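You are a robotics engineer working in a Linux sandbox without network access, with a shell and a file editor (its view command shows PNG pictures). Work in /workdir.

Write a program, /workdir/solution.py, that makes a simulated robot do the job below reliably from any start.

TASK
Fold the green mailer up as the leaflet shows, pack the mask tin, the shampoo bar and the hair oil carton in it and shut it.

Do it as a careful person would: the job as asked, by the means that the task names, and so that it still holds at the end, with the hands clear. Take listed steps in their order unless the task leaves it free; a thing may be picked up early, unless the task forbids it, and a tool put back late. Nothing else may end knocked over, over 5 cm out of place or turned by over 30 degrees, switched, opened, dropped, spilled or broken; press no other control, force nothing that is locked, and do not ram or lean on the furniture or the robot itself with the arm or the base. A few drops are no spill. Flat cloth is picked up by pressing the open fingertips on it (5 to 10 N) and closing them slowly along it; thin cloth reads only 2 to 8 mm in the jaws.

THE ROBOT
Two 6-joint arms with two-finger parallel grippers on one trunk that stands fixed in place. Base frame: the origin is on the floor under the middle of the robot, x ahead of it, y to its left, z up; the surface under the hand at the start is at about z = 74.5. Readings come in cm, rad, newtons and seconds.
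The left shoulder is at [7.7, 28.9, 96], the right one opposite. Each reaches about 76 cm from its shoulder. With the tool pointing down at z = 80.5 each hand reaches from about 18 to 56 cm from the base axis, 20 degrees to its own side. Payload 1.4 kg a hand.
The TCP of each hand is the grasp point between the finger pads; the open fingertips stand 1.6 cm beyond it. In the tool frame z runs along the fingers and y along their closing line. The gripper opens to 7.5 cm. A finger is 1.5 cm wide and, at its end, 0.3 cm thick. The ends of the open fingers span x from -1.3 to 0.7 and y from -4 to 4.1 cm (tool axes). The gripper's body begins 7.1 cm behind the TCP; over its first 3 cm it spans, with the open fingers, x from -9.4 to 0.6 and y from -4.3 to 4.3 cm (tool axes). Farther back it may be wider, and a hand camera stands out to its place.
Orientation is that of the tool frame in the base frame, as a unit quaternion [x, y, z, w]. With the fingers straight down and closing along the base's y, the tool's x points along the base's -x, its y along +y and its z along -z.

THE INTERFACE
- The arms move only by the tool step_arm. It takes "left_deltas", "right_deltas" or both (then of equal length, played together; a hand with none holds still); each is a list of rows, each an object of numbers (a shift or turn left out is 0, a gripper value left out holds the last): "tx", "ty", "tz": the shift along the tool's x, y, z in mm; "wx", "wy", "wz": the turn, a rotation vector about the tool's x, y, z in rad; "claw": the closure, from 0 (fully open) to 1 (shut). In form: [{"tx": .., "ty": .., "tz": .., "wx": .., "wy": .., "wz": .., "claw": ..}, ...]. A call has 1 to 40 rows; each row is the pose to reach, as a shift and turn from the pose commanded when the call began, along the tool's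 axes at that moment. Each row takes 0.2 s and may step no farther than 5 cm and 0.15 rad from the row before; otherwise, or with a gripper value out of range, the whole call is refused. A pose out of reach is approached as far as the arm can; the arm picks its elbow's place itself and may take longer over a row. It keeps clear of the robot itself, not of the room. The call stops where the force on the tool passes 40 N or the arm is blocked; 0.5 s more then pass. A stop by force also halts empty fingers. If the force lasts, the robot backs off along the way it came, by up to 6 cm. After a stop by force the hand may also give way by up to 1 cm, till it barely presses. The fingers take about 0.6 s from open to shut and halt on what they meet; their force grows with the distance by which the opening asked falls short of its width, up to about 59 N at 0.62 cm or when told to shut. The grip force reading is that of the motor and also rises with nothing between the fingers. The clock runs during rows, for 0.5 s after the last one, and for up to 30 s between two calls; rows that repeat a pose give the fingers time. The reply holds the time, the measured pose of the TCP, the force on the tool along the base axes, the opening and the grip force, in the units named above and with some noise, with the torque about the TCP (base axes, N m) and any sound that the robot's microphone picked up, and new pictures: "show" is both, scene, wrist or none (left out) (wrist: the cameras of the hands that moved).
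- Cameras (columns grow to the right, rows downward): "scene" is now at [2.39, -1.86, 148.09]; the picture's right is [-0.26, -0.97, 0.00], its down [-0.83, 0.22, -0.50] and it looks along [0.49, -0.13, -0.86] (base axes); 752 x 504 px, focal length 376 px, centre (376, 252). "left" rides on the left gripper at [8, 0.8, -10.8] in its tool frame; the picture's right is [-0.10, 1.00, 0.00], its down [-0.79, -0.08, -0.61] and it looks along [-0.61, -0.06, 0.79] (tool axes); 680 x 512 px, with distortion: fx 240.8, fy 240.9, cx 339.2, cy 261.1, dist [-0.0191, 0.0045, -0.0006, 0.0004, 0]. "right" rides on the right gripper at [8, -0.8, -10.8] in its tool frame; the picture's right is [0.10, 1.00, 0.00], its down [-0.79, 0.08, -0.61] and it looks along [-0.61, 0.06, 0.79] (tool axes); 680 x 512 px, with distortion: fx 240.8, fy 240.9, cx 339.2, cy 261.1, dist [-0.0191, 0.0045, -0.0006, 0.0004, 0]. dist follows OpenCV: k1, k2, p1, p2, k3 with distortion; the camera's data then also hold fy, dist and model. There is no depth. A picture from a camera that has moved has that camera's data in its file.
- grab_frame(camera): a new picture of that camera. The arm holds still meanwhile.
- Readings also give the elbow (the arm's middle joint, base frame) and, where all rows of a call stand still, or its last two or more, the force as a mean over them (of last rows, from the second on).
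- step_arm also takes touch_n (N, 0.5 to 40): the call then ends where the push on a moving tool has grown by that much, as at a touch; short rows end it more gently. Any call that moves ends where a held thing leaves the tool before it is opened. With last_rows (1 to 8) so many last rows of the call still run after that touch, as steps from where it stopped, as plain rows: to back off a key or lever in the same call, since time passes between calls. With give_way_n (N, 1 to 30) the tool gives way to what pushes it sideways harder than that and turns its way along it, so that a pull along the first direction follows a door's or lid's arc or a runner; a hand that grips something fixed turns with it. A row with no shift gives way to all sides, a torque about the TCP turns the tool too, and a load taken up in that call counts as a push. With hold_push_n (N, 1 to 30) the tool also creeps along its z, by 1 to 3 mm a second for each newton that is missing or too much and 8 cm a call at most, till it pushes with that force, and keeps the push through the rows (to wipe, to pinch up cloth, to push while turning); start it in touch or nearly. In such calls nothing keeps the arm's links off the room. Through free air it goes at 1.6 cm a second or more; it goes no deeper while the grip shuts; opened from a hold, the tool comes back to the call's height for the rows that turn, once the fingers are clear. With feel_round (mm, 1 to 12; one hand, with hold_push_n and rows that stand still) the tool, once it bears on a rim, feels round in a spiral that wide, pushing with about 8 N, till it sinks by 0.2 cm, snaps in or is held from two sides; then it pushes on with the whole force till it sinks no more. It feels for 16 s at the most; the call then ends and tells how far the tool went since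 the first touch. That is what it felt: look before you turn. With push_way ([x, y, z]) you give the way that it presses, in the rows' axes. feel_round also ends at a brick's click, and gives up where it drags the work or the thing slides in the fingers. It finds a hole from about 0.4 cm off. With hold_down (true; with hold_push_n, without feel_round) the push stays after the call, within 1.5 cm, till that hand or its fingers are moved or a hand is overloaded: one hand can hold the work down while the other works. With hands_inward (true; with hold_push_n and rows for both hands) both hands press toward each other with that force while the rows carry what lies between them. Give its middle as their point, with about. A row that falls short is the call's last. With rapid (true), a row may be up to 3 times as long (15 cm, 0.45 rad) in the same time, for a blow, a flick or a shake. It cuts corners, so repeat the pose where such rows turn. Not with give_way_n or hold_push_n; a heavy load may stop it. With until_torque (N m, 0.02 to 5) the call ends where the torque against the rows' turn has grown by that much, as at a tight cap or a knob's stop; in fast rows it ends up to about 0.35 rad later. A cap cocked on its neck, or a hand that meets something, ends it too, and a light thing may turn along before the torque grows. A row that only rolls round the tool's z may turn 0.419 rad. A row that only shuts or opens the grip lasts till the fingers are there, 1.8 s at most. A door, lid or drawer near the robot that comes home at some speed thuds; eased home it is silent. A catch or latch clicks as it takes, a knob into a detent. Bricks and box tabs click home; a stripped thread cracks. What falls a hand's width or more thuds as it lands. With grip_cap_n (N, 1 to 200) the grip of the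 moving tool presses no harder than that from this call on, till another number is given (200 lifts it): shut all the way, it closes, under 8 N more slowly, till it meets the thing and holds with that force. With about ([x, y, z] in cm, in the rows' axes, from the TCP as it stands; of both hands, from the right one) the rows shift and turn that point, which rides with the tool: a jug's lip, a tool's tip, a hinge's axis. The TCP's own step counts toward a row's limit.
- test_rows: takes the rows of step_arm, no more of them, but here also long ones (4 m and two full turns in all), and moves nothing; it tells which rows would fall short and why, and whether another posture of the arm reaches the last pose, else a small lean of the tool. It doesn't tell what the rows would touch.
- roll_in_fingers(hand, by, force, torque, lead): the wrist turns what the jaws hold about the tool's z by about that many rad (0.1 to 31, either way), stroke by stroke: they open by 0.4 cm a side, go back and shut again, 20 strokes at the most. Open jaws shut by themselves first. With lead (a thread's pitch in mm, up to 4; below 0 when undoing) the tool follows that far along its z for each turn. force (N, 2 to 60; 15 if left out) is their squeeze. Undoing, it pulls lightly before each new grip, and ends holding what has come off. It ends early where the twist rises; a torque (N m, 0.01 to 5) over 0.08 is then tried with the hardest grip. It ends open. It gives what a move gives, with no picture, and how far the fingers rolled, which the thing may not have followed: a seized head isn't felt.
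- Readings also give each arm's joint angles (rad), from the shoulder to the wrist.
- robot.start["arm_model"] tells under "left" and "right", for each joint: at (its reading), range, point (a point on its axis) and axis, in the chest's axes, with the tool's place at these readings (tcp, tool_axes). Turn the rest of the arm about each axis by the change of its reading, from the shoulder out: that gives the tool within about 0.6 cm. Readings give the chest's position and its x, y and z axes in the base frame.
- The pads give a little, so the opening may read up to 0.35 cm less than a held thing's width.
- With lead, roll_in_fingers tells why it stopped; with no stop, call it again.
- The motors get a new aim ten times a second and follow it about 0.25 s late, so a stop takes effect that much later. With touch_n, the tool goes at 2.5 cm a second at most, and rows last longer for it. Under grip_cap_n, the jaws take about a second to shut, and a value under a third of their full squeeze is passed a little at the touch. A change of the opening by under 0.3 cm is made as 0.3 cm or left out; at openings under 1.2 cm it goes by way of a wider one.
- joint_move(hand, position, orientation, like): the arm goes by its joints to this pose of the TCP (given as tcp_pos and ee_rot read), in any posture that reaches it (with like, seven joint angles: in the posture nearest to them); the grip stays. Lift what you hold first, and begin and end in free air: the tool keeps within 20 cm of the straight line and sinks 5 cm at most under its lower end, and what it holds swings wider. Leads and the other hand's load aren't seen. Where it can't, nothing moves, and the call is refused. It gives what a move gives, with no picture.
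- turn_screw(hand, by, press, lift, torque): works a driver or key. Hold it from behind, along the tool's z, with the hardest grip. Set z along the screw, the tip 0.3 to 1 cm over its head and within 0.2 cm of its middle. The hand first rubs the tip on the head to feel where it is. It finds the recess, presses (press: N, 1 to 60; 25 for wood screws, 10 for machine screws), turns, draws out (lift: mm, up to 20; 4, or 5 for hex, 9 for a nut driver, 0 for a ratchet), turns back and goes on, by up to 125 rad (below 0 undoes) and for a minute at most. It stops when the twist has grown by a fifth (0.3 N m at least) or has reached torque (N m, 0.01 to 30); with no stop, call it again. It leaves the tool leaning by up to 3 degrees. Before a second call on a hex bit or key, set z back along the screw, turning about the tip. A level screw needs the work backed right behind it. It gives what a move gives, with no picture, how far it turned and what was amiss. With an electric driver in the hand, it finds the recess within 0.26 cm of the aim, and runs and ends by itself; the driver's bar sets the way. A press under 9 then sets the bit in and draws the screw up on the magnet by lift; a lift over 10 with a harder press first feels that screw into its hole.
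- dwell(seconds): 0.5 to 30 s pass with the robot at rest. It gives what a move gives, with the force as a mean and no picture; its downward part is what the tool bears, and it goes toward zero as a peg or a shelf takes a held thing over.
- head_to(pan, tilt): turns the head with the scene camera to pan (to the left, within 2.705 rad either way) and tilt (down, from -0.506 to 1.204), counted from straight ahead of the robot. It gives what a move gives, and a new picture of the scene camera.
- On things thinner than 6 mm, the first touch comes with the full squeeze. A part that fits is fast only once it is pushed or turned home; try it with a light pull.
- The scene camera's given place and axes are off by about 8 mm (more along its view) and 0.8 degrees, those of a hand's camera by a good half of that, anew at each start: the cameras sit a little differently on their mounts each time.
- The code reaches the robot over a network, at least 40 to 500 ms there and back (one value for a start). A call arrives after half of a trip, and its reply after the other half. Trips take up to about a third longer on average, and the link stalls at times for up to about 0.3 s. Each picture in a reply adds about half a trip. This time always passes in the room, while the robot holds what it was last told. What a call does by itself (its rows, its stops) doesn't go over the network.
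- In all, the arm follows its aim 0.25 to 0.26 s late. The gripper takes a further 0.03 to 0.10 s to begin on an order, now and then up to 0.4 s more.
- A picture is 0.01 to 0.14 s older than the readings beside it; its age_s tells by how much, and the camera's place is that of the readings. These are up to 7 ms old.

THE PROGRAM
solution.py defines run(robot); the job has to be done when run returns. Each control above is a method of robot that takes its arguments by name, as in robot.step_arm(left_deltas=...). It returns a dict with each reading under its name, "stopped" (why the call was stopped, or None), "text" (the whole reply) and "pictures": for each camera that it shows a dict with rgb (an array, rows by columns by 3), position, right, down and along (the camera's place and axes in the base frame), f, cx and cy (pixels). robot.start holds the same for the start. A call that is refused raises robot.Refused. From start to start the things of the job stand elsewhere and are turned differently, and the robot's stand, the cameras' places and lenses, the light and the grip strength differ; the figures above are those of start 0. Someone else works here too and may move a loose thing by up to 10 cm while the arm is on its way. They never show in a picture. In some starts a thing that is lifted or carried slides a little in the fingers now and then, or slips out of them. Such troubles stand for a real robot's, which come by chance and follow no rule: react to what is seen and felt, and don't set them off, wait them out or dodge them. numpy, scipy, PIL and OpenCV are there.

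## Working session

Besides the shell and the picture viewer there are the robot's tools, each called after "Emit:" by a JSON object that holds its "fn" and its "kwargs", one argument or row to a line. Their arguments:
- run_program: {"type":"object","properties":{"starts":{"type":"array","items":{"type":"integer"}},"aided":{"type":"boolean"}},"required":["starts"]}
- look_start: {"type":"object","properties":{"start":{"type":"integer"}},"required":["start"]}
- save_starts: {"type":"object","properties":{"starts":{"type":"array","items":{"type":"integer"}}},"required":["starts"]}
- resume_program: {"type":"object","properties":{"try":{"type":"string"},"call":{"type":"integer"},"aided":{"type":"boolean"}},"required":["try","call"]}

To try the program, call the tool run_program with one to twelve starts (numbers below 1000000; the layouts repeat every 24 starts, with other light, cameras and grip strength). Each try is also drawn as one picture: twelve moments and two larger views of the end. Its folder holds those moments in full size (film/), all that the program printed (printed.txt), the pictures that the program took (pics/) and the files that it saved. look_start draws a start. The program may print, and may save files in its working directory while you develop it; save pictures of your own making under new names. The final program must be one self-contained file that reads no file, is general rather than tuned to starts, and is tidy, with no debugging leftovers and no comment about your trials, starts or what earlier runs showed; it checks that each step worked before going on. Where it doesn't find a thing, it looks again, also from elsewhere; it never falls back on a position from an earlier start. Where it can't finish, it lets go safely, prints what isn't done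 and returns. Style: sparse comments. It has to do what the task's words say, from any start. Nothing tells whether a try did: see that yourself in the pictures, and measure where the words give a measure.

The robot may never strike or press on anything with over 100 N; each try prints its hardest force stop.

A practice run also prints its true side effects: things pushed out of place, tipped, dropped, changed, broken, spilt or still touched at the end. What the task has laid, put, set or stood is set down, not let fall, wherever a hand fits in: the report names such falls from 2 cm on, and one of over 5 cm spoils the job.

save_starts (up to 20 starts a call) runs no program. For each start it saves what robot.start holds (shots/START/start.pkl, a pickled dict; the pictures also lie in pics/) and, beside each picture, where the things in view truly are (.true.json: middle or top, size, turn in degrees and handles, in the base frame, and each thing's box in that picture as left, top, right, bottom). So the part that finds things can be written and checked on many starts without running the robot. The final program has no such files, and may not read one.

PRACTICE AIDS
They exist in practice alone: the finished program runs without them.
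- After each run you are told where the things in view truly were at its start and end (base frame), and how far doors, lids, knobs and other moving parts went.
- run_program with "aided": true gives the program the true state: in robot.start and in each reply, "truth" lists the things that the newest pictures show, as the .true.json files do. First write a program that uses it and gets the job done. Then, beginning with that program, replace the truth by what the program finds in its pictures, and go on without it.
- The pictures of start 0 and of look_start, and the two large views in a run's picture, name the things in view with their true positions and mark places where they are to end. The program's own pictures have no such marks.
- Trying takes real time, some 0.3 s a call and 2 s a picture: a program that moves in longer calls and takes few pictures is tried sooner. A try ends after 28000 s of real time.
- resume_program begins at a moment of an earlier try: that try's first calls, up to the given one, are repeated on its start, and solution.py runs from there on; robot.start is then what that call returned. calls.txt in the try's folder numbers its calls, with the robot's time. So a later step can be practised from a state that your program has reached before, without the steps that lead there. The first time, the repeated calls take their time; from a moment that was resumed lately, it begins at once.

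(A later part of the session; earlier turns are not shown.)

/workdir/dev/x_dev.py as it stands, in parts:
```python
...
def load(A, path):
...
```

```bash
cd /workdir; cat dev/a_base.py dev/b_mailer.py
```

```text
import re
from itertools import product

import numpy as np
import cv2
from scipy.ndimage import gaussian_filter1d, map_coordinates
from scipy.optimize import least_squares
from scipy.spatial.transform import Rotation as Rot

# Lengths are in cm and angles in degrees, except for joint angles (rad).
HANDS = ('left', 'right')
SIDE = {'left': 1, 'right': -1}
OTHER = {'left': 'right', 'right': 'left'}
EX, EY, EZ = np.eye(3)
DOWN = np.diag([-1.0, 1.0, -1.0])
TABLE = 74.5
TIP = 1.65


class Trouble(Exception):
    pass


def unit(v):
    return np.asarray(v, float) / np.linalg.norm(v)


def sind(deg):
    return np.sin(np.radians(deg))


def cosd(deg):
    return np.cos(np.radians(deg))


def rot(axis, deg):
    return cv2.Rodrigues(unit(axis) * np.radians(deg))[0]


def rotvec(R):
    return Rot.from_matrix(R).as_rotvec()


def pose(p, R=None):
    T = np.eye(4)
    T[:3, 3] = p
    if R is not None:
        T[:3, :3] = R
    return T


def small(x):
    return pose(x[:3], cv2.Rodrigues(np.radians(np.asarray(x[3:6], float)))[0])


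def inv(T):
    return pose(-T[:3, :3].T @ T[:3, 3], T[:3, :3].T)


def apply(T, pts):
    return np.asarray(pts, float) @ T[:3, :3].T + T[:3, 3]


def gap(A, B):
    return np.linalg.norm(A[:3, 3] - B[:3, 3]), np.degrees(np.linalg.norm(rotvec(A[:3, :3].T @ B[:3, :3])))


def blend(A, B, s):
    w = rotvec(A[:3, :3].T @ B[:3, :3])
    return pose(A[:3, 3] + s * (B[:3, 3] - A[:3, 3]), A[:3, :3] @ cv2.Rodrigues(s * w)[0])


def shifted(T, d):
    return pose(T[:3, 3] + d, T[:3, :3])


def heading(T):
    return np.degrees(np.arctan2(T[1, 0], T[0, 0]))


def wrap(deg):
    return (deg + 180) % 360 - 180


# ---------------------------------------------------------------- kinematics

LIMITS = np.array([[-2.58, 3.01], [-1.53, 2.05], [0.035, 3.05], [-1.535, 1.535], [0.035, 3.1], [-2.059, 2.059]])
STIFFNESS = np.array([80, 80, 80, 10, 10, 10.0])
FRICTION = np.radians([0.16, 0.37, 0.24, 0.29, 0.32, 0.21])
UPPER, FORE, FORE_BEND = 26.4, np.hypot(24.5, 6.0), np.arctan2(6.0, 24.5)


def joints(hand, T):
    """Joint angles for a tool pose, and the room to the nearest limit (rad; below 0 it is out of reach)."""
    s = SIDE[hand]
    w = apply(T, [-4.4, 0, -16.63]) - [6, 30 * s, 96]
    a = np.arctan2(w[1], w[0])
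    R = rot(EZ, -np.degrees(a)) @ T[:3, :3]
    z = R[:, 2]
    yaw, pitch = np.arcsin(np.clip(z[1], -1, 1)), np.arctan2(-z[2], z[0])
    r, h = np.hypot(w[0], w[1]) - 2 - 7.4 * np.cos(pitch), w[2] + 7.4 * np.sin(pitch)
    d = np.hypot(r, h)
    bend = np.arccos(np.clip((d * d - UPPER ** 2 - FORE ** 2) / (2 * UPPER * FORE), -1, 1))
    q2 = np.arctan2(r, h) - np.arctan2(FORE * np.sin(bend), UPPER + FORE * np.cos(bend))
    q3 = bend + FORE_BEND
    y = (rot(EY, np.degrees(pitch)) @ rot(EZ, np.degrees(yaw))).T @ R[:, 1]
    q = np.array([-s * a, q2, q3, pitch - q2 - q3 + np.pi / 2, np.pi / 2 + s * yaw, -s * np.arctan2(y[2], y[1])])
    return q, min((q - LIMITS[:, 0]).min(), (LIMITS[:, 1] - q).min(), (UPPER + FORE - 0.5 - d) / 10)


def chain(hand, q):
    """The tool's pose for joint angles (or a stack of them), with a point on each joint and its axis."""
    s = SIDE[hand]
    spots = np.array([[6, 0, 96], [8, 0, 96], [8, 0, 122.4], [32.5, 0, 128.4], [39.9, 0, 128.4], [39.9, 0, 128.4]]) + [0, 30 * s, 0]
    T, points, axes = np.tile(np.eye(4), q.shape[:-1] + (1, 1)), [], []
    for p, a, angle in zip(spots, (-s * EZ, EY, EY, EY, s * EZ, -s * EX), (q - np.array([0, 0, 1, 0, 1, 0]) * np.pi / 2).T):
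        points.append(T[..., :3, :3] @ p + T[..., :3, 3])
        axes.append(T[..., :3, :3] @ a)
        K = np.array([[0, -a[2], a[1], 0], [a[2], 0, -a[0], 0], [-a[1], a[0], 0, 0], [0, 0, 0, 0]])
        K[:3, 3] = -K[:3, :3] @ p
        T = T @ (np.eye(4) + np.multiply.outer(np.sin(angle), K) + np.multiply.outer(1 - np.cos(angle), K @ K))
    return T @ pose([56.53, 30 * s, 124], np.column_stack([-EZ, EY, EX])), np.array(points), np.array(axes)


def weight_torques(hand, q):
    T, p, axes = chain(hand, q)
    centres = np.array([p[0], (p[1] + p[2]) / 2, (p[2] + p[3]) / 2, (p[3] + p[4]) / 2, p[4], apply(T, [-3.5, 0, -10])])
    kg = np.array([0, 1.4, 1.0, 0.45, 0.4, 0.7])
    return np.array([np.cross(kg[i:] @ (centres[i:] - p[i]), -0.0981 * EZ) @ axes[i] for i in range(6)])


def capsules(hand, T, width):
    _, p, axes = chain(hand, joints(hand, T)[0])
    up, w, camera = axes[4] * SIDE[hand], width / 2, [8, 0.8 * SIDE[hand], -10.8]
    in_tool = [([-4.4, 0, -10], [-4.4, 0, -17], 3.3), (camera, camera, 2.2), (camera, [-2, 0, -12.3], 0.8),
               ([-8, -3, -8], [-8, 3, -8], 1.6), ([-0.8, -3, -8], [-0.8, 3, -8], 1.6)]
    for s in (1, -1):
        in_tool += [([-8, 3 * s, -8], [-0.8, 3 * s, -8], 1.6), ([-8, s * (w + 1.4), -5.8], [-0.8, s * (w + 1.4), -5], 1.5),
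                    ([0, s * w, 1.2], [-0.5, s * (w + 1.2), -4], 0.7), ([-0.3, s * w, 1], [-5, s * (w + 1.2), -4], 0.7)]
    parts = [(*apply(T, [a, b]), r) for a, b, r in in_tool]
    parts += [(p[4], p[4] + 7 * up, 3.8), (p[3] - 1.5 * axes[3], p[3] + 1.5 * axes[3], 4), (p[2], p[3], 4)]
    return [np.array(column) for column in zip(*parts)]


def arm_gap(one, two):
    """The least distance between two sets of capsules."""
    a, u, b, v = one[0][:, None], (one[1] - one[0])[:, None], two[0][None], (two[1] - two[0])[None]
    uu, vv, uv = (u * u).sum(-1) + 1e-9, (v * v).sum(-1) + 1e-9, (u * v).sum(-1)
    ur, vr = (u * (a - b)).sum(-1), (v * (a - b)).sum(-1)
    s = np.clip((uv * vr - ur * vv) / (uu * vv - uv * uv + 1e-9), 0, 1)
    t = np.clip((uv * s + vr) / vv, 0, 1)
    s = np.clip((uv * t - ur) / uu, 0, 1)
    return (np.linalg.norm(a - b + u * s[..., None] - v * t[..., None], axis=-1) - one[2][:, None] - two[2][None]).min()


def gripper_gaps(T, width, points):
    """The distance of each point from a gripper's wedge-shaped fingers and its body."""
    x, y, z = apply(inv(T), points).T
    side = np.abs(y) - width / 2
    ramp = z - np.interp(x, [-9.4, -8, -6, -4, -2, -0.55], [-5.1, -4.8, -3.7, -2, 0, TIP])
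    flare = side - np.interp(z, [-4, -2, 0, TIP], [2.7, 1.5, 0.6, 0.2])
    fingers = np.max([z - TIP, -7.1 - z, x - 0.55, -9.4 - x, 0.7 * ramp, -side, 0.9 * flare], axis=0)
    return np.minimum(fingers, np.max([z + 7.1, -10.1 - z, x - 0.6, -9.4 - x, np.abs(y) - 4.3], axis=0))


def point_gaps(T, width, parts, points):
    a, b, r = (column[[0, 1, 2, -3, -2, -1]] for column in parts)
    u, d = b - a, points[:, None] - a
    s = np.clip((d * u).sum(-1) / ((u * u).sum(-1) + 1e-9), 0, 1)
    return np.minimum(gripper_gaps(T, width, points), (np.linalg.norm(d - s[..., None] * u, axis=-1) - r).min(1))


def slab_gap(parts):
    """The least distance of the capsules from the robot's own top plate."""
    P = np.linspace(parts[0], parts[1], 5)
    return (np.hypot(np.maximum(P[..., 0] - 14.5, 0), np.maximum(P[..., 2] - 89.3, 0)) - parts[2]).min()


def lowest(parts):
    return (np.minimum(parts[0][:, 2], parts[1][:, 2]) - parts[2]).min()


def read_pose(reply, hand):
    return pose(reply[hand + '_tcp_pos'], Rot.from_quat(reply[hand + '_ee_rot']).as_matrix())


class Calibration:
    """What lies between readings and truth: joint offsets, sag under load, and the seats of camera and shoulder."""
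    PRIOR = np.r_[np.zeros(6), 0, 0.03, 0.06, 0.4, 0.4, 0.1, np.zeros(12)]
    SPREAD = np.r_[1, 1, 1, 3, 3, 3, 0.01, 0.04, 0.05, 0.15, 0.15, 0.05, [0.35] * 3, [0.3] * 3, 0.15, 0.15, 0.15, 0.7, 0.7, 0.01]

    def __init__(self, hand):
        self.hand, self.x = hand, self.PRIOR.copy()

    def slip(self, torques, slack):
        play = 0.1 * np.tanh(torques / 0.05 - 1.5 * slack / FRICTION)
        return np.radians(self.x[:6] + self.x[6:12] * torques + play)

    def seat(self):
        return small(self.x[12:18])

    def stand(self):
        shoulder = pose([6, 30 * SIDE[self.hand], 96])
        return shoulder @ small(self.x[18:]) @ inv(shoulder)


# ---------------------------------------------------------------- the mailer
# Its frame: origin in the middle of the base panel's board, x to its right end, y to the lid, z up.

HALF_BOARD = 0.15


def both_halves(half):
    return half + [(-x, y) for x, y in half[::-1]]


def panel_table():
    """For each panel of the flat blank: its parent, a point on its crease, the way out from that, and its outline."""
    table = {
        'base': (None, (0, 0), EX, both_halves([(9.82, -5.65), (9.82, 5.65)])),
        'front': ('base', (0, -5.65), -EY, both_halves([(0.01, -11.05), (0.9, -11.95), (9.5, -11.95), (9.5, -5.65)])),
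        'back': ('base', (0, 5.65), EY, both_halves([(9.5, 5.65), (9.5, 11.96)])),
        'lid': ('back', (0, 11.96), EY, both_halves([(8.7, 11.96), (8.7, 22.9)])),
        'tuck': ('lid', (0, 22.9), EY, both_halves([(8.28, 22.9), (8.28, 26.47), (8.11, 27.33), (7.62, 28.06), (6.89, 28.55), (6.03, 28.72)]))}
    ear = [(9.5, 6.0), (14.77, 6.0), (14.77, 10.2), (12.14, 11.68), (9.5, 11.68)]
    for s in (1, -1):
        for name, parent, outline in (
                ('front ear', 'front', [(x, -y) for x, y in ear[::-1]]), ('back ear', 'back', ear),
                ('outer', 'base', [(9.82, -5.82), (16.13, -5.82), (16.13, 5.82), (9.82, 5.82)]),
                ('top', ('outer', s), [(16.13, -5.6), (16.82, -5.4), (16.82, 5.4), (16.13, 5.6)]),
                ('inner', ('top', s), [(16.82, -5.39), (23, -5.1), (23, 5.1), (16.82, 5.39)]),
                ('wing', 'lid', [(8.7, 12.1), (10, 12.55), (11, 13.11), (12, 13.99), (13, 15.18), (14.14, 16.91), (14.14, 20.46), (8.7, 22.39)])):
            table[name, s] = parent, (s * outline[0][0], 0), s * EX, [(s * x, y) for x, y in outline[::s]]
    return {name: (parent, np.r_[spot, 0], out, np.c_[outline, np.zeros(len(outline))]) for name, (parent, spot, out, outline) in table.items()}


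def along_outline(outline, spacing):
    """Points along a closed outline, and the way that it runs at each."""
    points, ways = [], []
    for a, b in zip(outline, np.roll(outline, -1, axis=0)):
        n = int(np.ceil(np.linalg.norm(b - a) / spacing))
        points += list(a + (np.arange(n)[:, None] + 0.5) / n * (b - a))
        ways += [unit(b - a)] * n
    return np.array(points), np.array(ways)


def covering(outline):
    grid = np.mgrid[-23:23:1.2, -12:29:1.2].reshape(2, -1).T
    inside = [cv2.pointPolygonTest(outline[:, :2].astype(np.float32), p, False) > 0 for p in grid.tolist()]
    return np.r_[outline, along_outline(outline, 0.6)[0], np.c_[grid, np.zeros(len(grid))][inside]]


PANELS = panel_table()
COVER = {name: covering(panel[3]) for name, panel in PANELS.items()}


class Mailer:
    """The mailer's pose M and the angle by which each panel is folded against its parent."""

    def __init__(self, M, angle=()):
        self.M, self.angle = M, {**dict.fromkeys(PANELS, 0.0), **dict(angle)}

    def folded(self, changes):
        return Mailer(self.M, {**self.angle, **changes})

    def frames(self):
        """What takes each panel from the flat blank to where it is, in the mailer's frame."""
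        out = {None: np.eye(4)}
        for name, (parent, spot, way, _) in PANELS.items():
            R = rot((way[1], -way[0], 0), self.angle[name])
            out[name] = out[parent] @ pose(spot - R @ spot, R)
        return out

    def point(self, name, x, y, z=0.0):
        return apply(self.frames()[name], (x, y, z))

    def normal(self, name):
        return self.frames()[name][:3, 2]

    def cloud(self, names=PANELS):
        frames = self.frames()
        return np.vstack([apply(self.M @ frames[name], COVER[name]) for name in names])
```

```bash
cd /workdir; cat dev/c_arms.py dev/x_dev.py
```

```text
# ---------------------------------------------------------------- moving

def tool(tip, z, x, finger=0.0):
    """The tool pose with fingers along z and camera toward x that puts a fingertip (at y = finger) on a point."""
    z = unit(z)
    x = unit(x - z * np.dot(x, z))
    R = np.column_stack([x, np.cross(z, x), z])
    return pose(tip - R @ [0, finger, TIP], R)


def lever(hand, q, point):
    """Joint torques (N m) for each newton of a force at a point given in tool axes."""
    T, p, axes = chain(hand, q)
    return np.cross(axes, apply(T, point) - p) / 100


class Aim:
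    """A true tool pose, with the opening and the force that the tool is to exert at a point of its own."""

    def __init__(self, T, width=None, push=(0, 0, 0), point=(0, 0, TIP)):
        self.T, self.width, self.push, self.point = T, width, np.array(push, float), np.array(point, float)

    def toward(self, other, s):
        width = self.width if other.width is None else self.width + s * (other.width - self.width)
        return Aim(blend(self.T, other.T, s), width, self.push + s * (other.push - self.push), other.point if other.push.any() else self.point)

    def but(self, **changes):
        return Aim(**{**vars(self), **changes})


def parked(hand):
    return Aim(pose([30, 34 * SIDE[hand], 95], DOWN))


class Arm:
    """One arm: what was asked of it, and the soft joints between an order and the true pose."""

    def __init__(self, hand, reply):
        self.hand, self.cal, self.reply = hand, Calibration(hand), reply
        self.sent = read_pose(reply, hand)
        self.slack, self.trim = np.zeros(6), np.zeros(6)
        self.aim = Aim(self.at(), 7.5)

    def read(self):
        return joints(self.hand, read_pose(self.reply, self.hand))[0]

    def strain(self):
        return STIFFNESS * (self.read() - joints(self.hand, self.sent)[0] + self.slack + self.trim)

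    def true_joints(self):
        q = self.read()
        return q + self.cal.slip(weight_torques(self.hand, q) + self.strain(), self.slack)

    def at(self):
        return self.cal.stand() @ chain(self.hand, self.true_joints())[0]

    def solve(self, T):
        return joints(self.hand, inv(self.cal.stand()) @ T)

    def width(self):
        return self.reply[self.hand + '_width']

    def exerts(self):
        weigh = 1 / (STIFFNESS * FRICTION)
        return np.linalg.lstsq(lever(self.hand, self.read(), self.aim.point) * weigh[:, None], -self.strain() * weigh, rcond=None)[0]

    def motors(self, aim):
        q, room = self.solve(aim.T)
        load = -lever(self.hand, q, aim.point) @ aim.push
        return q - self.cal.slip(weight_torques(self.hand, q) + load, self.slack) - load / STIFFNESS, room

    def room(self, aim):
        q, room = self.motors(aim)
        return room if room < 0 else min(room, joints(self.hand, chain(self.hand, q)[0])[1])

    def way(self, aims, step):
        rows, last = [], self.aim
        for aim in aims:
            aim = aim if isinstance(aim, Aim) else Aim(aim)
            d, a = gap(*(chain(self.hand, self.motors(x)[0])[0] for x in (last, aim)))
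            squeeze = 0 if aim.width is None else abs(aim.width - last.width)
            n = int(np.ceil(max(d / step, a / min(6.5, 4 * step), squeeze / (2 * step), 1)))
            rows += [last.toward(aim, (k + 1) / n) for k in range(n)]
            last = rows[-1]
        return rows

    def rows(self, aims):
        """The rows of one call that lead through the aims."""
        start, before, out = inv(self.sent), self.solve(self.aim.T)[0], []
        for self.aim in aims:
            q = self.solve(self.aim.T)[0]
            self.slack = np.clip(self.slack + 2 * (q - before), -FRICTION, FRICTION)
            self.trim = self.trim * np.exp(-np.abs(q - before).max() / 0.3)
            self.sent, before = chain(self.hand, self.motors(self.aim)[0] + self.slack + self.trim)[0], q
            D = start @ self.sent
            values = np.r_[D[:3, 3] * 10, rotvec(D[:3, :3]), np.clip(1 - self.aim.width / 7.5, 0, 1)]
            out.append(dict(zip(('tx', 'ty', 'tz', 'wx', 'wy', 'wz', 'claw'), values.tolist())))
        return out


class Rig:
    """The robot, moved and read in true base coordinates."""

    def __init__(self, robot):
        self.robot, self.arm = robot, {h: Arm(h, robot.start) for h in HANDS}
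        self.scene_seat, self.carrying = np.eye(4), False
        self.note(robot.start)

    def note(self, reply):
        self.reply = self.arm['left'].reply = self.arm['right'].reply = reply

    def look(self, camera):
        view = View(self.robot.grab_frame(camera=camera)['pictures'][camera])
        if camera == 'scene':
            view.T = view.given @ self.scene_seat
        else:
            arm = self.arm[camera]
            view.read, view.slack = read_pose(self.reply, camera), arm.slack
            view.T = arm.at() @ inv(view.read) @ view.given @ arm.cal.seat()
        return view

    def clear(self, hand, aims, floor=-np.inf):
        """Whether a way is within reach and keeps off the other arm, the robot's top plate and a floor level."""
        arm, other = self.arm[hand], self.arm[OTHER[hand]]
        rest = capsules(other.hand, other.aim.T, other.aim.width)
        for row in arm.way(aims, 4):
            parts = capsules(hand, row.T, row.width)
            if arm.room(row) < 0.02 or arm_gap(parts, rest) < 1.5 or slab_gap(parts) < 2 or lowest(parts) < floor:
                return False
        return True

    def route(self, hand, goal, points):
        """Aims that lead to a goal around the given points, the other arm, the table and the robot's top plate."""
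        arm, other = self.arm[hand], self.arm[OTHER[hand]]
        rest, width = capsules(other.hand, other.aim.T, other.aim.width), arm.aim.width
        stand, rng = arm.cal.stand(), np.random.default_rng(0)

        def gaps(q):
            T = stand @ chain(hand, q)[0]
            parts, tip = capsules(hand, T, width), apply(T, [0, 0, TIP])
            bounds = min(tip[2] - TABLE, lowest(parts) + 0.3 - TABLE, slab_gap(parts) - 0.5, 43 - abs(tip[1]))
            return T, np.array([point_gaps(T, width, parts, points).min(), arm_gap(parts, rest), bounds, 40 * arm.solve(T)[1] - 2])
        ends = [arm.solve(T)[0] for T in (arm.aim.T, goal.T)]
        funnels = [gaps(q) for q in ends]
        if arm.room(goal) < -0.01:
            raise Trouble(f'a place is out of the {hand} arm\'s reach')

        def free(p, q):
            for s in rng.permutation(np.linspace(0, 1, int(np.abs((q - p) * [50, 50, 40, 28, 22, 10]).max() / 1.5) + 3)[1:]):
                T, now = gaps(p + s * (q - p))
                if (now < np.min([np.minimum(at - 0.15 + 0.25 * gap(T, E)[0], 2) for E, at in funnels], axis=0)).any():
                    return False
            return True

        def ends_tree(q):
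            T = stand @ chain(hand, q)[0]
            exits = [arm.solve(shifted(T, d))[0] for d in (-7 * T[:3, 2], 7 * EZ, 14 * EZ)]
            return [[q]] + [[q, p] for p in exits if free(q, p)]
        path = ends if free(*ends) else None
        trees = [] if path else [ends_tree(q) for q in ends]
        for k in range(0 if path else 1500):
            middle = ends[0] + rng.random() * (ends[1] - ends[0]) + rng.normal(size=6) * min(0.5, 0.15 + k / 400)
            links = [min(tree, key=lambda way: np.abs(way[-1] - middle).sum()) for tree in trees]
            reached = [free(way[-1], middle) for way in links]
            if all(reached):
                path = links[0] + [middle] + links[1][::-1]
                break
            for tree, way, joined in zip(trees, links, reached):
                tree += [way + [middle]] * joined
        if not path:
            raise Trouble(f'there is no free way for the {hand} hand')
        for _ in range(40 if len(path) > 2 else 0):
            (i, u), (j, v) = (divmod(s, 1) for s in np.sort(rng.uniform(0, len(path) - 1, 2)))
            p, q = (path[int(n)] + w * (path[int(n) + 1] - path[int(n)]) for n, w in ((i, u), (j, v)))
            if i < j and free(p, q):
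                path = path[:int(i) + 1] + [p, q] + path[int(j) + 1:]
        line = np.vstack([np.linspace(p, q, 12)[1:] for p, q in zip(path, path[1:])])
        aims, last = [], arm.aim.T
        for T, ahead in zip(*(stand @ chain(hand, part)[0] for part in (line[:-1], line[1:]))):
            if np.max(np.array(gap(last, ahead)) / [3.5, 6]) > 1:
                aims.append(Aim(T))
                last = T
        return aims + [goal.but(width=None)]

    def travel(self, hand, goal, points):
        return self.go(hand, *self.route(hand, goal, points), goal, step=4)

    def park(self, *hands):
        self.move(4, **{h: parked(h).but(width=7.5) for h in hands})

    def move(self, step=2.5, grip=None, **aims):
        """Takes one or both arms through their aims; False if the robot stopped short."""
        ways = {h: self.arm[h].way(a if isinstance(a, list) else [a], step) for h, a in aims.items()}
        for hand, way in ways.items():
            if min(map(self.arm[hand].room, way)) < -0.01:
                raise Trouble(f'a move is out of the {hand} arm\'s reach')
        while ways:
            count, start = min(40, max(map(len, ways.values()))), {h: self.arm[h].aim for h in HANDS}
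            parts = {h: (way + way[-1:] * count)[:count] for h, way in ways.items()}
            rows = {h + '_deltas': self.arm[h].rows(part) for h, part in parts.items()}
            self.note(self.robot.step_arm(**rows, **({'grip_cap_n': grip} if grip else {})))
            why = self.reply['stopped'] or 'out of reach' * ('out of reach' in self.reply['text'])
            if not why:
                ways = {h: way[count:] for h, way in ways.items() if way[count:]}
                continue
            log('STOP', self.reply['t'], why)
            for arm in self.arm.values():
                arm.sent = read_pose(self.reply, arm.hand)
                arm.aim = Aim(arm.at(), arm.aim.width)
            if 'left the tool' not in why or self.carrying:
                return False
            done = int(re.search(r'row (\d+)', why)[1]) - 1
            left = {h: ways[h][min(done, len(ways[h]) - 1):] if h in ways else [start[h]] for h in HANDS}
            ways = {h: self.arm[h].way(way[:1], step) + way[1:] for h, way in left.items()}
        return True

    def go(self, hand, *aims, step=2.5, grip=None):
        return self.move(step, grip, **{hand: list(aims)})

    def settle(self, *hands, within=0.08):
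        """Works off what the joints' friction has left of the way, in free air."""
        for _ in range(3):
            off = [h for h in hands if np.linalg.norm(apply(self.arm[h].at(), [0, 0, TIP]) - apply(self.arm[h].aim.T, [0, 0, TIP])) > within]
            if not off:
                return
            for h in off:
                arm = self.arm[h]
                miss = np.clip(arm.solve(arm.aim.T)[0] - arm.true_joints(), -0.02, 0.02)
                arm.trim += 0.8 * miss
                arm.slack = np.clip(arm.slack + 2 * miss, -FRICTION, FRICTION)
            self.move(**{h: self.arm[h].aim for h in off})

import pickle
np.set_printoptions(precision=2, suppress=True, linewidth=200)
LOG = open('log.txt', 'w')
def log(*a):
    print(*a, file=LOG, flush=True)

_note = Rig.note
def noting(self, reply):
    _note(self, reply)
    for k, v in reply.items():
        if not re.match(r'(left|right)_|(left|right) joints|chest|head pan|t$|text|stopped|pictures|truth|arm_model', k): log('EXTRA', reply['t'], k, v)
Rig.note = noting

def report(A, hand, tag='', M=np.eye(4)):
    arm = A.arm[hand]
    D, C = inv(M) @ arm.at(), inv(M) @ arm.aim.T
    p = apply(C, arm.aim.point)
    log(tag, hand[0], 't', A.reply['t'], 'aim', p, 'err', apply(D, arm.aim.point) - p, 'rot', np.degrees(rotvec(D[:3, :3] @ C[:3, :3].T)).round(1),
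        'F', (arm.exerts() @ M[:3, :3]).round(1), 'w', arm.width(), A.reply[hand + '_grasp_force'], A.reply['stopped'] or '', '')

def short(n):
    return ''.join(w[0] for w in n.split()[2:]).upper() if n != 'green mailer lid' else 'lid'

SEEN = [None]
def truth(A, tag='', cam='scene'):
    r = A.robot.grab_frame(camera=cam)
    T = r.get('truth') or []
    m = [t for t in T if t['name'] == 'green mailer']
    d = {short(t['name']): round(t['now']) for t in T if 'now' in t}
    p = [(*t['centre'], t['yaw'], t['tilt']) for t in m]
    if p == SEEN[0]: p = []
    elif p: SEEN[0] = p
    log('   ', tag, *p, ' '.join(f'{k}={v}' for k, v in sorted(d.items()) if v))
    return d

NCALL = [0]
def save(A, name, **more):
    arms = {h: dict(x=a.cal.x, sent=a.sent, slack=a.slack, trim=a.trim, aim=vars(a.aim)) for h, a in A.arm.items()}
    pickle.dump(dict(arms=arms, seat=A.scene_seat, t=A.reply['t'], **more), open(name + '.pkl', 'wb'))
    log('saved', name, 't', A.reply['t'])

def load(A, path):
    d = pickle.load(open('/workdir/runs/' + path + '.pkl', 'rb'))
    for h, a in A.arm.items():
        if 'arms' in d:
            s = d['arms'][h]
            a.cal.x, a.sent, a.slack, a.trim, a.aim = s['x'], s['sent'], s['slack'], s['trim'], Aim(**s['aim'])
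        else:
            a.cal.x, a.sent = d['cal'][h], d['sent'][h]
            a.aim = Aim(a.at(), a.width())
    A.scene_seat = d['seat']
    return d

def lean(az, tilt):
    return rot(EZ, az) @ np.array([np.sin(np.radians(tilt)), 0, -np.cos(np.radians(tilt))])


def true_pose(A):
    r = A.robot.grab_frame(camera='scene')
    t = [t for t in r['truth'] if t['name'] == 'green mailer'][0]
    return lying(*t['centre'][:2], t['yaw'])

def snap(A, *cams):
    for c in cams: A.robot.grab_frame(camera=c)



NAMES = dict(FW='front', BW='back', lid='lid', TF='tuck')
for c, s in (('L', -1), ('R', 1)):
    NAMES.update({c + 'OW': ('outer', s), c + 'WT': ('top', s), c + 'IW': ('inner', s), c + 'FE': ('front ear', s), c + 'BE': ('back ear', s), c + 'LW': ('wing', s)})

def true_box(A, G, box=None, tag='', cam='scene'):
    r = A.robot.grab_frame(camera=cam)
    T = r.get('truth') or []
    d = {short(t['name']): t['now'] for t in T if 'now' in t}
    m = [t for t in T if t['name'] == 'green mailer']
    log('   ', tag, *[(*t['centre'], t['yaw'], t['tilt']) for t in m], ' '.join(f'{k}={round(v)}' for k, v in sorted(d.items()) if round(v)))
    M = G @ lying(*m[0]['centre'][:2], m[0]['yaw']) if m else box.M
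    return Mailer(M, {**(box.angle if box else {}), **{NAMES[k]: v for k, v in d.items()}})

def gaps(A, hand, aim, box, skip=()):
    w = aim.width if aim.width is not None else A.arm[hand].aim.width
    parts = capsules(hand, aim.T, w)
    g = {n: point_gaps(aim.T, w, parts, box.cloud([n])).min() for n in PANELS if n not in skip}
    o = A.arm[OTHER[hand]]
    near = ' '.join(f"{n if isinstance(n, str) else n[0] + '+-'[n[1] < 0]}={v:.1f}" for n, v in sorted(g.items(), key=lambda e: e[1])[:3])
    return f'room {A.arm[hand].room(aim):.2f} slab {slab_gap(parts):.1f} low {lowest(parts) - TABLE:.1f} arm {arm_gap(parts, capsules(o.hand, o.aim.T, o.aim.width)):.1f} | {near}'
```

```bash
cd /workdir; cat dev/e_fold.py; cat dev/e1.py
```

```text
# ---------------------------------------------------------------- folding

def leaning(M, tip, away, tilt, camera, width=0.0, finger=0, push=(0, 0, 0), turn=0):
    """An aim given in the mailer's frame, the hand leaning toward `away`; finger +1 (-1) sets the
    fingertip on that (the other) side on the point."""
    spin = rot(EZ, turn)
    z, camera = spin @ -(unit(away) * sind(tilt) + EZ * cosd(tilt)), spin @ camera
    y = finger * width / 2 * np.sign(np.cross(z, camera) @ away)
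    return Aim(M @ tool(np.array(tip, float), z, camera, y), width, M[:3, :3] @ np.array(push, float), (0, y, TIP))


class Swing:
    """The places that a panel passes as it turns about its crease, from along `out` toward `up`."""

    def __init__(self, hinge, out, up=EZ):
        self.hinge, self.out, self.up = np.array(hinge, float), out, up

    def normal(self, angle):
        return self.up * cosd(angle) - self.out * sind(angle)

    def at(self, angle, radius, behind=0.0):
        return self.hinge + radius * (self.out * cosd(angle) + self.up * sind(angle)) - behind * self.normal(angle)


def crosswise(M):
    """With the lid to one side: the way to the robot in the mailer's frame, and the hands at front and lid."""
    return (-EX, 'right', 'left') if M[0, 0] > 0 else (EX, 'left', 'right')


def press_down(rig, hand, aim, push):
    rig.go(hand, aim.but(T=shifted(aim.T, 7 * EZ)), aim.but(T=shifted(aim.T, 0.8 * EZ)))
    return rig.move(0.7, **{hand: [aim, aim.but(push=push)]})


def lift_off(rig, hand, height=8):
    aim = rig.arm[hand].aim.but(push=(0, 0, 0))
    rig.go(hand, aim, aim.but(T=shifted(aim.T, height * EZ)))


def start_front_wall(rig, M):
    """Butts the flat front wall's edge hard enough to carry it up by friction, so that it stays a little raised."""
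    near, hand, holder = crosswise(M)
    wall = Swing((0, -5.65, 0) - 3 * near, -EY)

    def finger(tip, push=(0, 0, 0)):
        return leaning(M, tip, -EY, 10, near, 1.5, 1, push, turn=-20 * near[0])
    start, edge = wall.at(0, 7.05), wall.at(0, 6.05)
    rig.go(hand, finger(start + 8 * EZ), finger(start + 0.7 * EZ))
    press_down(rig, holder, leaning(M, (0, 3, 0.3) - 3 * near, EY, 36, near), M[:3, :3] @ (0, -6, -19))
    rig.go(hand, finger(start), finger(start, (0, 0, -5)), finger(edge, (0, 4, -5)), finger(edge, (0, 14, -5)), step=0.7)
    rig.go(hand, finger(edge, (0, 14, 0)), *[finger(wall.at(a, 6.05), (0, 14, 0.5 - a / 20)) for a in (12, 22, 34)], step=0.7)
    report(rig, hand, 'flick', M)
    rig.go(hand, finger(wall.at(34, 6.5)), finger(wall.at(28, 9)))


def raise_front_wall(rig, M):
    """Runs an open finger under the raised edge and lifts the wall half way."""
    near, hand, holder = crosswise(M)
    wall = Swing((0, -5.65, 0) - 3 * near, -EY)

    def finger(tip, push=(0, 0, 0)):
        return leaning(M, tip, -EY, 35, near, 2.5, 1, push)
    rig.move(**{hand: finger(wall.at(6, 7.5)), holder: rig.arm[holder].aim.but(push=M[:3, :3] @ (0, -3, -18))})
    rig.go(hand, finger(wall.at(1, 7.3), (0, 0, -1.5)), finger(wall.at(1, 5.8), (0, 2, -1.5)), finger(wall.at(5, 4.6), (0, 4, 0)),
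           *[finger(wall.at(a, 5, 0.15), 4.5 * wall.normal(a)) for a in (20, 40, 60, 75, 88)], step=0.7)
    report(rig, hand, 'raise', M)
    rig.go(hand, finger(wall.at(60, 5, 0.15)), finger(wall.at(35, 8.5)), finger(wall.at(60, 12)), step=1.5)
    lift_off(rig, holder)


def fold_back_wall(rig, M, front, top=162):
    """Tips the blank by its front wall to get a hand under the lid, then holds the base and folds the back wall over."""
    near, holder, hand = crosswise(M)
    wall, lever_ = Swing((0, 5.65, 0), EY), Swing((0, -5.65, 0) - 2.5 * near, -EY)

    def wedge(tip, tilt=60, push=(0, 0, 0)):
        return leaning(M, tip, EY, tilt, near, push=push)

    def presser(angle, behind=-0.3, push=(0, 0, 0)):
        return leaning(M, lever_.at(angle, 4.8, behind), -EY, 10, near, push=push)
    rig.move(**{hand: [wedge((0, 20, 10), 45), wedge((0, 30.5, 6)), wedge((0, 30.5, 1))], holder: presser(front + 25, -3)})
    rig.go(holder, presser(front + 10), *[presser(a, push=(0, 0, -2)) for a in np.linspace(front, 0, 4)], presser(0, push=(0, 0, -8)), step=1)
    truth(rig, 'tipped')
    rig.go(hand, wedge((0, 17, 1)), step=1.5)
    rig.go(holder, presser(0), presser(front / 2), presser(front + 15), presser(front + 25, -3), step=1.2)
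    truth(rig, 'resting')
    hold = leaning(M, (0, -1.5, 0.3), -EY, 52, near)
    rig.go(holder, hold.but(T=shifted(hold.T, 4 * EZ)))
    rig.go(holder, hold, hold.but(push=M[:3, :3] @ (0, 3, -18)), step=0.8)
    truth(rig, 'held')

    def finger(a, force, along=0):
        return wedge(wall.at(a, 5.2, 0.45), np.interp(a, [60, 120], [60, 35]), force * wall.normal(a + along))
    rig.go(hand, wedge((0, 11.5, 1)), *[finger(a, 1.5 + a / 30) for a in np.linspace(30, 122, 8)], finger(132, 8.5, 30), step=1)
    rig.go(holder, hold, hold.but(T=shifted(hold.T, -3 * hold.T[:3, 2])), leaning(M, (0, -21, 13), -EY, 52, near), step=2)
    report(rig, hand, 'alone', M); truth(rig, 'alone')
    for a in np.linspace(132, top, 4)[1:]:
        rig.go(hand, finger(a, 9, max(0, 162 - a)), step=0.5)
        report(rig, hand, 'more', M); truth(rig, 'more')
    rig.note(rig.robot.dwell(seconds=8))
    report(rig, hand, 'back', M); truth(rig, 'over')
    rig.go(hand, *[finger(a, max(0, (a - 100) / 9), max(0, 162 - a)) for a in np.linspace(top, 80, 7)], wedge((0, 16, 5), 55), wedge((0, 24, 10), 45), step=1)


def pinching(box, x, slant, camera, width=0.0, push=(0, 0, 0), radius=2.6):
    """An aim with the fingers on both sides of the front wall, the hand slanting along it toward +x."""
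    tip, up = box.point('front', x, -5.65 - radius), box.frames()['front'][:3, :3] @ -EY
    T = tool(tip, -(up * cosd(slant) + EX * sind(slant)), camera * EX)
    return Aim(box.M @ T, width, box.M[:3, :3] @ np.array(push, float))


def stand_front_wall(rig, box, top=104):
    """Takes the half-raised front wall between the fingers and rolls it up about its crease."""
    near, hand, _ = crosswise(box.M)
    low = max(box.angle['front'], 42)

    def grip(angle, width=0.0, push=0, radius=2.6):
        return pinching(box.folded({'front': angle}), 3 * near[0], 0, near[0], width, (0, 0, -push), radius)
    rig.travel(hand, grip(low, 4, radius=8.5), box.cloud())
    rig.go(hand, grip(low, 4), step=1.5)
    rig.go(hand, grip(low + 8, 2, 1), grip(low + 14, 0, 4), step=0.6)
    report(rig, hand, 'pinched', box.M); truth(rig, 'pinched')
    rig.go(hand, *[grip(a, 0, 7) for a in np.linspace(low + 14, top, 6)], step=1)
    rig.note(rig.robot.dwell(seconds=6))
    report(rig, hand, 'rolled', box.M); truth(rig, 'rolled')
    rig.go(hand, *[grip(a, 0, 3) for a in np.linspace(top, 62, 5)], grip(62, 3), grip(62, 3, radius=9), step=1.2)


def take_front_wall(rig, hand, box, x, slant, camera, push=0):
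    rig.travel(hand, pinching(box, x, slant, camera, 2.4, radius=8.5), box.cloud())
    rig.go(hand, pinching(box, x, slant, camera, 2.4), step=1.5)
    rig.go(hand, pinching(box, x, slant, camera), pinching(box, x, slant, camera, push=(0, 0, -push)), step=0.7)


def leave_front_wall(rig, hand, box, x, slant, camera):
    rig.go(hand, pinching(box, x, slant, camera), pinching(box, x, slant, camera, 2.4), step=0.7)
    rig.go(hand, pinching(box, x, slant, camera, 2.4, radius=9), step=1.5)


def shift_mailer(rig, box, goal):
    """Slides the mailer by its front wall as far toward a pose as one grip allows."""
    stages, best = [Mailer(blend(box.M, goal, s), box.angle) for s in np.linspace(0, 1, 13)], (1, 0)
    for hand, slant, camera in product(HANDS, (0, -30, 30), (1, -1)):
        grip, arm, rooms = (3 * np.sign(slant or SIDE[hand]), slant, camera), rig.arm[hand], []
        for stage in stages:
            aim = pinching(stage, *grip)
            parts, room = capsules(hand, aim.T, 2.4), min(arm.room(aim), arm.room(pinching(stage, *grip, radius=9)))
            if room < 0.12 or slab_gap(parts) < 3 or point_gaps(aim.T, 2.4, parts, stage.cloud(['lid', 'tuck', ('wing', 1), ('wing', -1)])).min() < 2:
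                break
            rooms.append(room)
        if (len(rooms), min(rooms, default=0)) > best[:2]:
            best = len(rooms), min(rooms), hand, grip
    if best[0] < 2:
        raise Trouble('no hand can move the mailer')
    count, _, hand, grip = best
    log('shift', best)
    take_front_wall(rig, hand, box, *grip)
    rig.go(hand, *[pinching(stage, *grip) for stage in stages[:count]], step=1.2)
    leave_front_wall(rig, hand, stages[count - 1], *grip)
    rig.travel(hand, parked(hand), stages[count - 1].cloud())
    return stages[count - 1]


def slanted(s, azimuth, tilt, roll):
    """A hand's orientation at the mailer's end s: leaning out (azimuth 0) or to the front (90),
    with the camera below it (roll 0) or round to the side."""
    away = np.array([s * cosd(azimuth), -sind(azimuth), 0])
    z = -(away * sind(tilt) + EZ * cosd(tilt))
    return tool(np.zeros(3), z, rot(z, s * roll) @ (away * cosd(tilt) - EZ * sind(tilt)))[:3, :3]


def touching(box, name, spot, R, force=0.0, off=0.0, width=0.0, finger=0):
    """An aim that brings a fingertip of the hand, oriented R, as near to a spot on a panel's outer face as it can come."""
    frame, point = box.frames()[name], (0, finger * (width / 2 + 0.1), TIP)
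    normal, cover = frame[:3, 2], apply(frame, COVER[name])
    T = pose(apply(frame, (*spot, -0.4)) - R @ point, R)
    while gripper_gaps(T, width, cover).min() < HALF_BOARD:
        T = shifted(T, -0.05 * normal)
    return Aim(box.M @ shifted(T, -off * normal), width, box.M[:3, :3] @ normal * force, point)


def end_hand(s):
    """With the front wall toward the robot: the hand at the mailer's end s."""
    return 'right' if s > 0 else 'left'


def hold_front_wall(rig, box, s, angle=86, push=10):
    """The hand at end s takes the front wall and holds it upright."""
    grip = 5 * s, 38 * s, s
    take_front_wall(rig, end_hand(s), box, *grip, push=3)
    stages = [box.folded({'front': a}) for a in np.linspace(box.angle['front'], angle, 4)]
    rig.go(end_hand(s), *[pinching(stage, *grip, push=(0, 0, -push)) for stage in stages], step=1)
    return stages[-1]


def release_front_wall(rig, box, s, angle):
    grip = 5 * s, 38 * s, s
    stages = [box.folded({'front': a}) for a in np.linspace(box.angle['front'], angle, 4)]
    rig.go(end_hand(s), *[pinching(stage, *grip, push=(0, 0, -3)) for stage in stages], step=1)
    leave_front_wall(rig, end_hand(s), stages[-1], *grip)
    return stages[-1]


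def fold_ear(rig, box, name, top=150):
    (kind, s), hand = name, end_hand(name[1])

    def finger(a, force=0, off=0):
        R = slanted(s, np.interp(a, [0, 120], [0, 45]), 55, 90) if kind == 'back ear' else slanted(s, np.interp(a, [0, 60], [20, 0]), 47, 0)
        return touching(box.folded({name: a}), name, (13.9 * s, 8.8 if kind == 'back ear' else -8.8), R, force, off)
    start = finger(box.angle[name], off=1)
    rig.travel(hand, start, box.cloud())
    rig.go(hand, *[finger(a, 1.5 + a / 100) for a in np.linspace(box.angle[name], top, 11)], step=1)
    rig.note(rig.robot.dwell(seconds=5))
    report(rig, hand, 'ear', box.M); truth(rig, 'over', hand)
    rig.go(hand, *[finger(a) for a in np.linspace(top, 68, 6)], finger(68, off=1.5), step=1.5)
    return box.folded({name: 84})


def side_hand(s, out, forward):
    """A hand's orientation at the end s, closing across the side wall and leaning outward and to the front."""
    return rot(EX, forward) @ rot(EY, s * out) @ np.column_stack([-EY, -EX, -EZ])


def side_stage(box, s, outer, upper):
    return box.folded({('outer', s): outer, ('top', s): upper, ('inner', s): upper})


def side_finger(box, s, outer, upper, force=0.0, off=0.0, y=-0.5):
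    """The leading finger on the inner wall at a stage of rolling the side over."""
    turned = outer + 2 * upper
    R = side_hand(s, np.interp(turned, [30, 110, 180], [58, 32, 0]), np.interp(turned, [20, 100], [0, 40]))
    width = np.interp(turned, [110, 170], [0, 7.3])
    stage = side_stage(box, s, outer, upper)
    if turned > 180:
        width = np.clip(9.82 + 0.15 - s * stage.point(('inner', s), 21.7 * s, y, -0.4)[0] + np.interp(turned, [180, 220], [1.5, 0.25]), 0, 7.3)
    return touching(stage, ('inner', s), (21.7 * s, y), R, force, off, width, s)


def along_fingers(box, tip, R, width=0.0, back=0.0, push=(0, 0, 0)):
    return Aim(box.M @ pose(np.array(tip) - (TIP + back) * R[:, 2], R), width, box.M[:3, :3] @ np.array(push, float))


def clamp_walls(rig, box, s):
    """Stands the front and back wall upright and leaves the hand at the other end clamping both ears there."""
    hand, holder = end_hand(s), end_hand(-s)

    def on_ear(a, width=0.0, back=0.0):
        tip = box.folded({'back': a}).point(('back ear', s), 12.4 * s, 9)
        return along_fingers(box, tip, rot(EX, a - 90) @ side_hand(s, 0, 38), width, back)

    def on_ears(width=0.0, back=0.0):
        return along_fingers(box, (-9.5 * s, 0.6, 1.0), side_hand(s, 0, 36), width, back)
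    start = box.angle['back']
    rig.travel(hand, on_ear(start, 3, 6), box.cloud())
    rig.go(hand, on_ear(start, 3), on_ear(start), step=1)
    rig.go(hand, *[on_ear(a) for a in np.linspace(start, 92, 5)], step=0.7)
    report(rig, hand, 'back', box.M); truth(rig, 'up', hand)
    box = box.folded({'back': 90})
    rig.travel(holder, on_ears(3.4, 8), box.cloud())
    rig.go(holder, on_ears(3.4), step=1.2)
    rig.settle(holder)
    rig.go(holder, on_ears(), step=0.7, grip=6)
    report(rig, holder, 'ears', box.M); truth(rig, 'ears', holder)
    rig.go(hand, on_ear(92, 3), on_ear(92, 3, 7), step=1.2)
    truth(rig, 'let go', holder)
    box = hold_front_wall(rig, box, s, 96, 6)
    report(rig, hand, 'front', box.M); truth(rig, 'front', holder)
    rig.go(holder, on_ears(), grip=200)
    box = release_front_wall(rig, box, s, 90)
    report(rig, holder, 'clamped', box.M); truth(rig, 'clamped', holder)
    return box


def roll_side(rig, box, s):
    hand, holder = end_hand(s), end_hand(-s)
    hold, edge = rig.arm[holder].aim, np.array([-9.82 * s, 0, -HALF_BOARD])
    tipped = box.M @ pose(edge, rot(EY, -4 * s)) @ pose(-edge) @ inv(box.M)

    def wedge(x, z):
        return Aim(box.M @ pose(np.array([x * s, -0.5, z]) - TIP * side_hand(s, 58, 0)[:, 2], side_hand(s, 58, 0)), 0)
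    rig.travel(hand, wedge(25, 1.5), box.cloud())
    rig.move(1, **{hand: wedge(24.5, 0.5), holder: hold.but(T=tipped @ hold.T, push=(0, 0, 0))})
    truth(rig, 'rolled', hand)
    rig.go(hand, wedge(21.8, 0.6), side_finger(box, s, 11, 6), step=1)
    rig.go(holder, hold.but(T=inv(tipped) @ hold.T, push=(0, 0, -8)), step=0.5)
    rig.go(hand, *[side_finger(box, s, a, 12, 1.6) for a in np.linspace(20, 90, 8)], step=1)
    report(rig, hand, 'outer', box.M); truth(rig, 'outer', hand)
    rig.go(holder, hold.but(push=(0, 0, -8)), step=0.5)
    for stages in ((20, 28, 36, 45), (52, 60, 66), (72, 78), (84,), (90,)):
        rig.go(hand, *[side_finger(box, s, 90, b, np.interp(b, [20, 55, 75], [3, 3.5, 0])) for b in stages], step=0.7)
        report(rig, hand, 'upper', box.M); truth(rig, 'upper', hand)


def run(robot):
    A = Rig(robot)
    d = load(A, '040_start6/rolled'); G = d['G']
    box = Mailer(d['M'], d['angle'])
    def clamp(width=0, z=1.6, push=0): return along_fingers(box, (-9.48, -0.5, z), side_hand(-1, 0, 40), width, push=(0, 0, -push))
    for w, cap, push in ((0, 5, 0), (0, 5, 10), (0, 10, 18), (0, 200, 18)):
        A.go('left', clamp(w, push=push), step=0.5, grip=cap); report(A, 'left', f'{w} {cap} {push}', box.M); truth(A, '', 'left')
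    A.go('left', clamp(), clamp(3), step=0.5); truth(A, 'open', 'left')
    log(A.reply['text'])
```

```bash
cd /workdir; python3 - <<'E'
import json,glob
f=sorted(glob.glob('shots/6/pics/*scene*.true.json'))[0]
d=json.load(open(f))
for t in (d if isinstance(d,list) else d.get('things',d)):
    print(json.dumps(t)[:420])
E
ls runs/041_start6 runs/041_start6/pics; cat runs/041_start6/log.txt | cut -c1-260
```

```text
{"name": "green mailer", "centre": [44.0, -8.5, 74.6], "size": [19.6, 11.3, 0.3], "yaw": -1.0, "tilt": 0, "foot_top_z": [74.5, 74.8], "box": [387, 222, 442, 298]}
{"name": "mask tin", "centre": [52.8, -29.9, 75.7], "size": [5.5, 5.5, 2.4], "yaw": -41.0, "tilt": 0, "foot_top_z": [74.5, 76.9]}
{"name": "green mailer inside", "top": [44.0, -8.1, 74.8], "size": [15.2, 8.6], "yaw": -1.0}
{"name": "shampoo bar", "centre": [34.7, 27.6, 75.5], "size": [4.0, 5.6, 2.0], "yaw": -108.0, "tilt": 0, "foot_top_z": [74.5, 76.5], "box": [232, 281, 263, 312]}
{"name": "hair oil carton", "centre": [59.1, 24.8, 75.6], "size": [2.4, 7.2, 2.2], "yaw": -104.0, "tilt": 0, "foot_top_z": [74.5, 76.7]}
{"name": "green mailer left lid wing", "centre": [33.1, 9.1, 74.6], "handles": [[30.8, 10.3, 74.6]], "moves": "turns", "axis": [0.01, 1.0, 0.0], "pivot": [35.4, 8.9, 74.6], "now": 0.0, "shut_open": [90.0, 0.0], "box": [313, 293, 359, 318]}
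{"name": "green mailer left back ear", "centre": [32.0, 0.3, 74.6], "handles": [[30.1, -0.1, 74.6]], "moves": "turns", "axis": [0.01, 1.0, 0.0], "pivot": [34.5, 0.5, 74.6], "now": 0.0, "shut_open": [90.0, 0.0], "box": [361, 296, 388, 320]}
{"name": "green mailer tuck flap", "centre": [44.2, 17.2, 74.6], "handles": [[44.2, 19.2, 74.6]], "moves": "turns", "axis": [1.0, -0.01, 0.0], "pivot": [44.2, 14.4, 74.6], "now": -0.0, "shut_open": [90.0, 0.0], "box": [285, 228, 316, 292]}
{"name": "green mailer lid", "centre": [44.1, 9.0, 74.6], "moves": "turns", "axis": [1.0, -0.01, 0.0], "pivot": [44.1, 3.5, 74.6], "now": -0.0, "shut_open": [90.0, 0.0], "box": [309, 226, 361, 294]}
{"name": "green mailer left front ear", "centre": [31.9, -17.0, 74.6], "handles": [[29.9, -16.6, 74.6]], "moves": "turns", "axis": [0.01, 1.0, 0.0], "pivot": [34.4, -17.3, 74.6], "now": -0.0, "shut_open": [90.0, 0.0], "box": [443, 296, 471, 320]}
{"name": "green mailer left outer wall", "centre": [31.0, -8.4, 74.6], "moves": "turns", "axis": [0.01, 1.0, 0.0], "pivot": [34.1, -8.4, 74.6], "now": -0.0, "shut_open": [90.0, 0.0], "box": [388, 297, 445, 327]}
{"name": "green mailer left wall top", "centre": [27.5, -8.3, 74.6], "moves": "turns", "axis": [0.01, 1.0, 0.0], "pivot": [27.8, -8.3, 74.6], "now": 0.0, "shut_open": [90.0, 0.0], "box": [391, 326, 444, 329]}
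{"name": "green mailer left inner wall", "centre": [24.0, -8.3, 74.6], "handles": [[21.7, -8.3, 74.6]], "moves": "turns", "axis": [0.01, 1.0, 0.0], "pivot": [27.1, -8.3, 74.6], "now": 0.0, "shut_open": [90.0, 0.0], "box": [391, 329, 445, 361]}
{"name": "green mailer back wall", "centre": [44.0, 0.3, 74.6], "moves": "turns", "axis": [1.0, -0.01, 0.0], "pivot": [44.0, -2.8, 74.6], "now": -0.0, "shut_open": [90.0, 0.0], "box": [359, 223, 389, 297]}
{"name": "green mailer front wall", "centre": [43.9, -17.3, 74.6], "moves": "turns", "axis": [-1.0, 0.01, 0.0], "pivot": [43.9, -14.1, 74.6], "now": 0.0, "shut_open": [90.0, 0.0], "box": [438, 223, 471, 297]}
{"name": "green mailer right lid wing", "centre": [55.1, 8.9, 74.6], "handles": [[57.4, 10.0, 74.6]], "moves": "turns", "axis": [-0.01, -1.0, 0.0], "pivot": [52.8, 8.7, 74.6], "now": 0.0, "shut_open": [90.0, 0.0], "box": [330, 208, 360, 227]}
runs/041_start6:
calls.txt
film
film.png
log.txt
pics
printed.txt
solution.py

runs/041_start6/pics:
252_left.json
252_left.png
254_left.json
254_left.png
256_left.json
256_left.png
258_left.json
258_left.png
260_left.json
260_left.png
262_left.json
262_left.png
EXTRA 518.0 taken 
0 5 0 l t 519.3 aim [-7.26 -0.5   1.6 ] err [0.27 0.56 0.61] rot [ 1.4 -0.7 -0.1] F [ 0.1  0.  -1.2] w 0.87 28.0  
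     (44.0, -1.4, 74.6, -93.0, 0) FW=91 LBE=90 LFE=90 LIW=111 LOW=90 LWT=69 RBE=90 RFE=90 ROW=1
0 5 10 l t 523.3 aim [-9.48 -0.5   1.6 ] err [0.38 0.61 0.5 ] rot [ 1.1 -0.5 -0.3] F [  0.2   0.6 -10.8] w 0.87 27.6  
     FW=91 LBE=90 LFE=90 LIW=111 LOW=90 LWT=69 RBE=90 RFE=90 ROW=1
0 10 18 l t 526.6 aim [-9.48 -0.5   1.6 ] err [0.69 0.33 0.37] rot [ 1.1 -0.8 -0.7] F [ -0.    1.1 -18.9] w 0.87 27.3  
     FW=91 LBE=90 LFE=90 LIW=111 LOW=90 LWT=69 RBE=90 RFE=90 ROW=1
0 200 18 l t 527.8 aim [-9.48 -0.5   1.6 ] err [0.65 0.38 0.4 ] rot [ 1.2 -0.7 -0.8] F [  0.    0.9 -18.8] w 0.87 27.9  
     FW=91 LBE=90 LFE=90 LIW=111 LOW=90 LWT=69 RBE=90 RFE=90 ROW=1
    open FW=91 LBE=89 LFE=90 LIW=104 LOW=89 LWT=62 RBE=90 RFE=90 ROW=1
t: 534.5
left_tcp_pos: [42.86, 6.87, 78.92]
left_ee_rot: [-0.003, 0.925, -0.028, 0.379]
left_wrist_force: [0.1, -1.2, 0.7]
left_mean force: [0.71, -0.59, -0.33]
left_ft_torque: [0.01, -0.02, 0.02]
left_width: 3.0
left_grasp_force: 0.0
left_joint angles: [0.663, 0.52, 0.0, 2.166, -0.23, 1.972, 0.524]
left_elbow: [17.89, 20.71, 118.88]
right_tcp_pos: [42.99, -11.25, 76.52]
right_ee_rot: [0.024, 0.957, -0.021, 0.287]
right_wrist_force: [0.9, 0.8, 7.9]
right_mean force: [0.44, 0.58, 7.97]
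right_ft_torque: [0.01, -0.11, -0.02]
right_width: 0.23
right_grasp_force: 53.2
right_joint angles: [0.553, 0.586, 0.0, 2.056, 0.016, 1.911, 0.518]
right_elbow: [20.1, -21.31, 118.02]
left joints allow a turn about the tool's z of: [2.618, -1.571]
chest position: [-0.01, -0.01, 96.0]
chest axes: [[1.0, 0.0, 0.0001], [0.0, 1.0, 0.0], [-0.0001, 0.0, 1.0]]
head pan, tilt: [0.0, 1.051]
```

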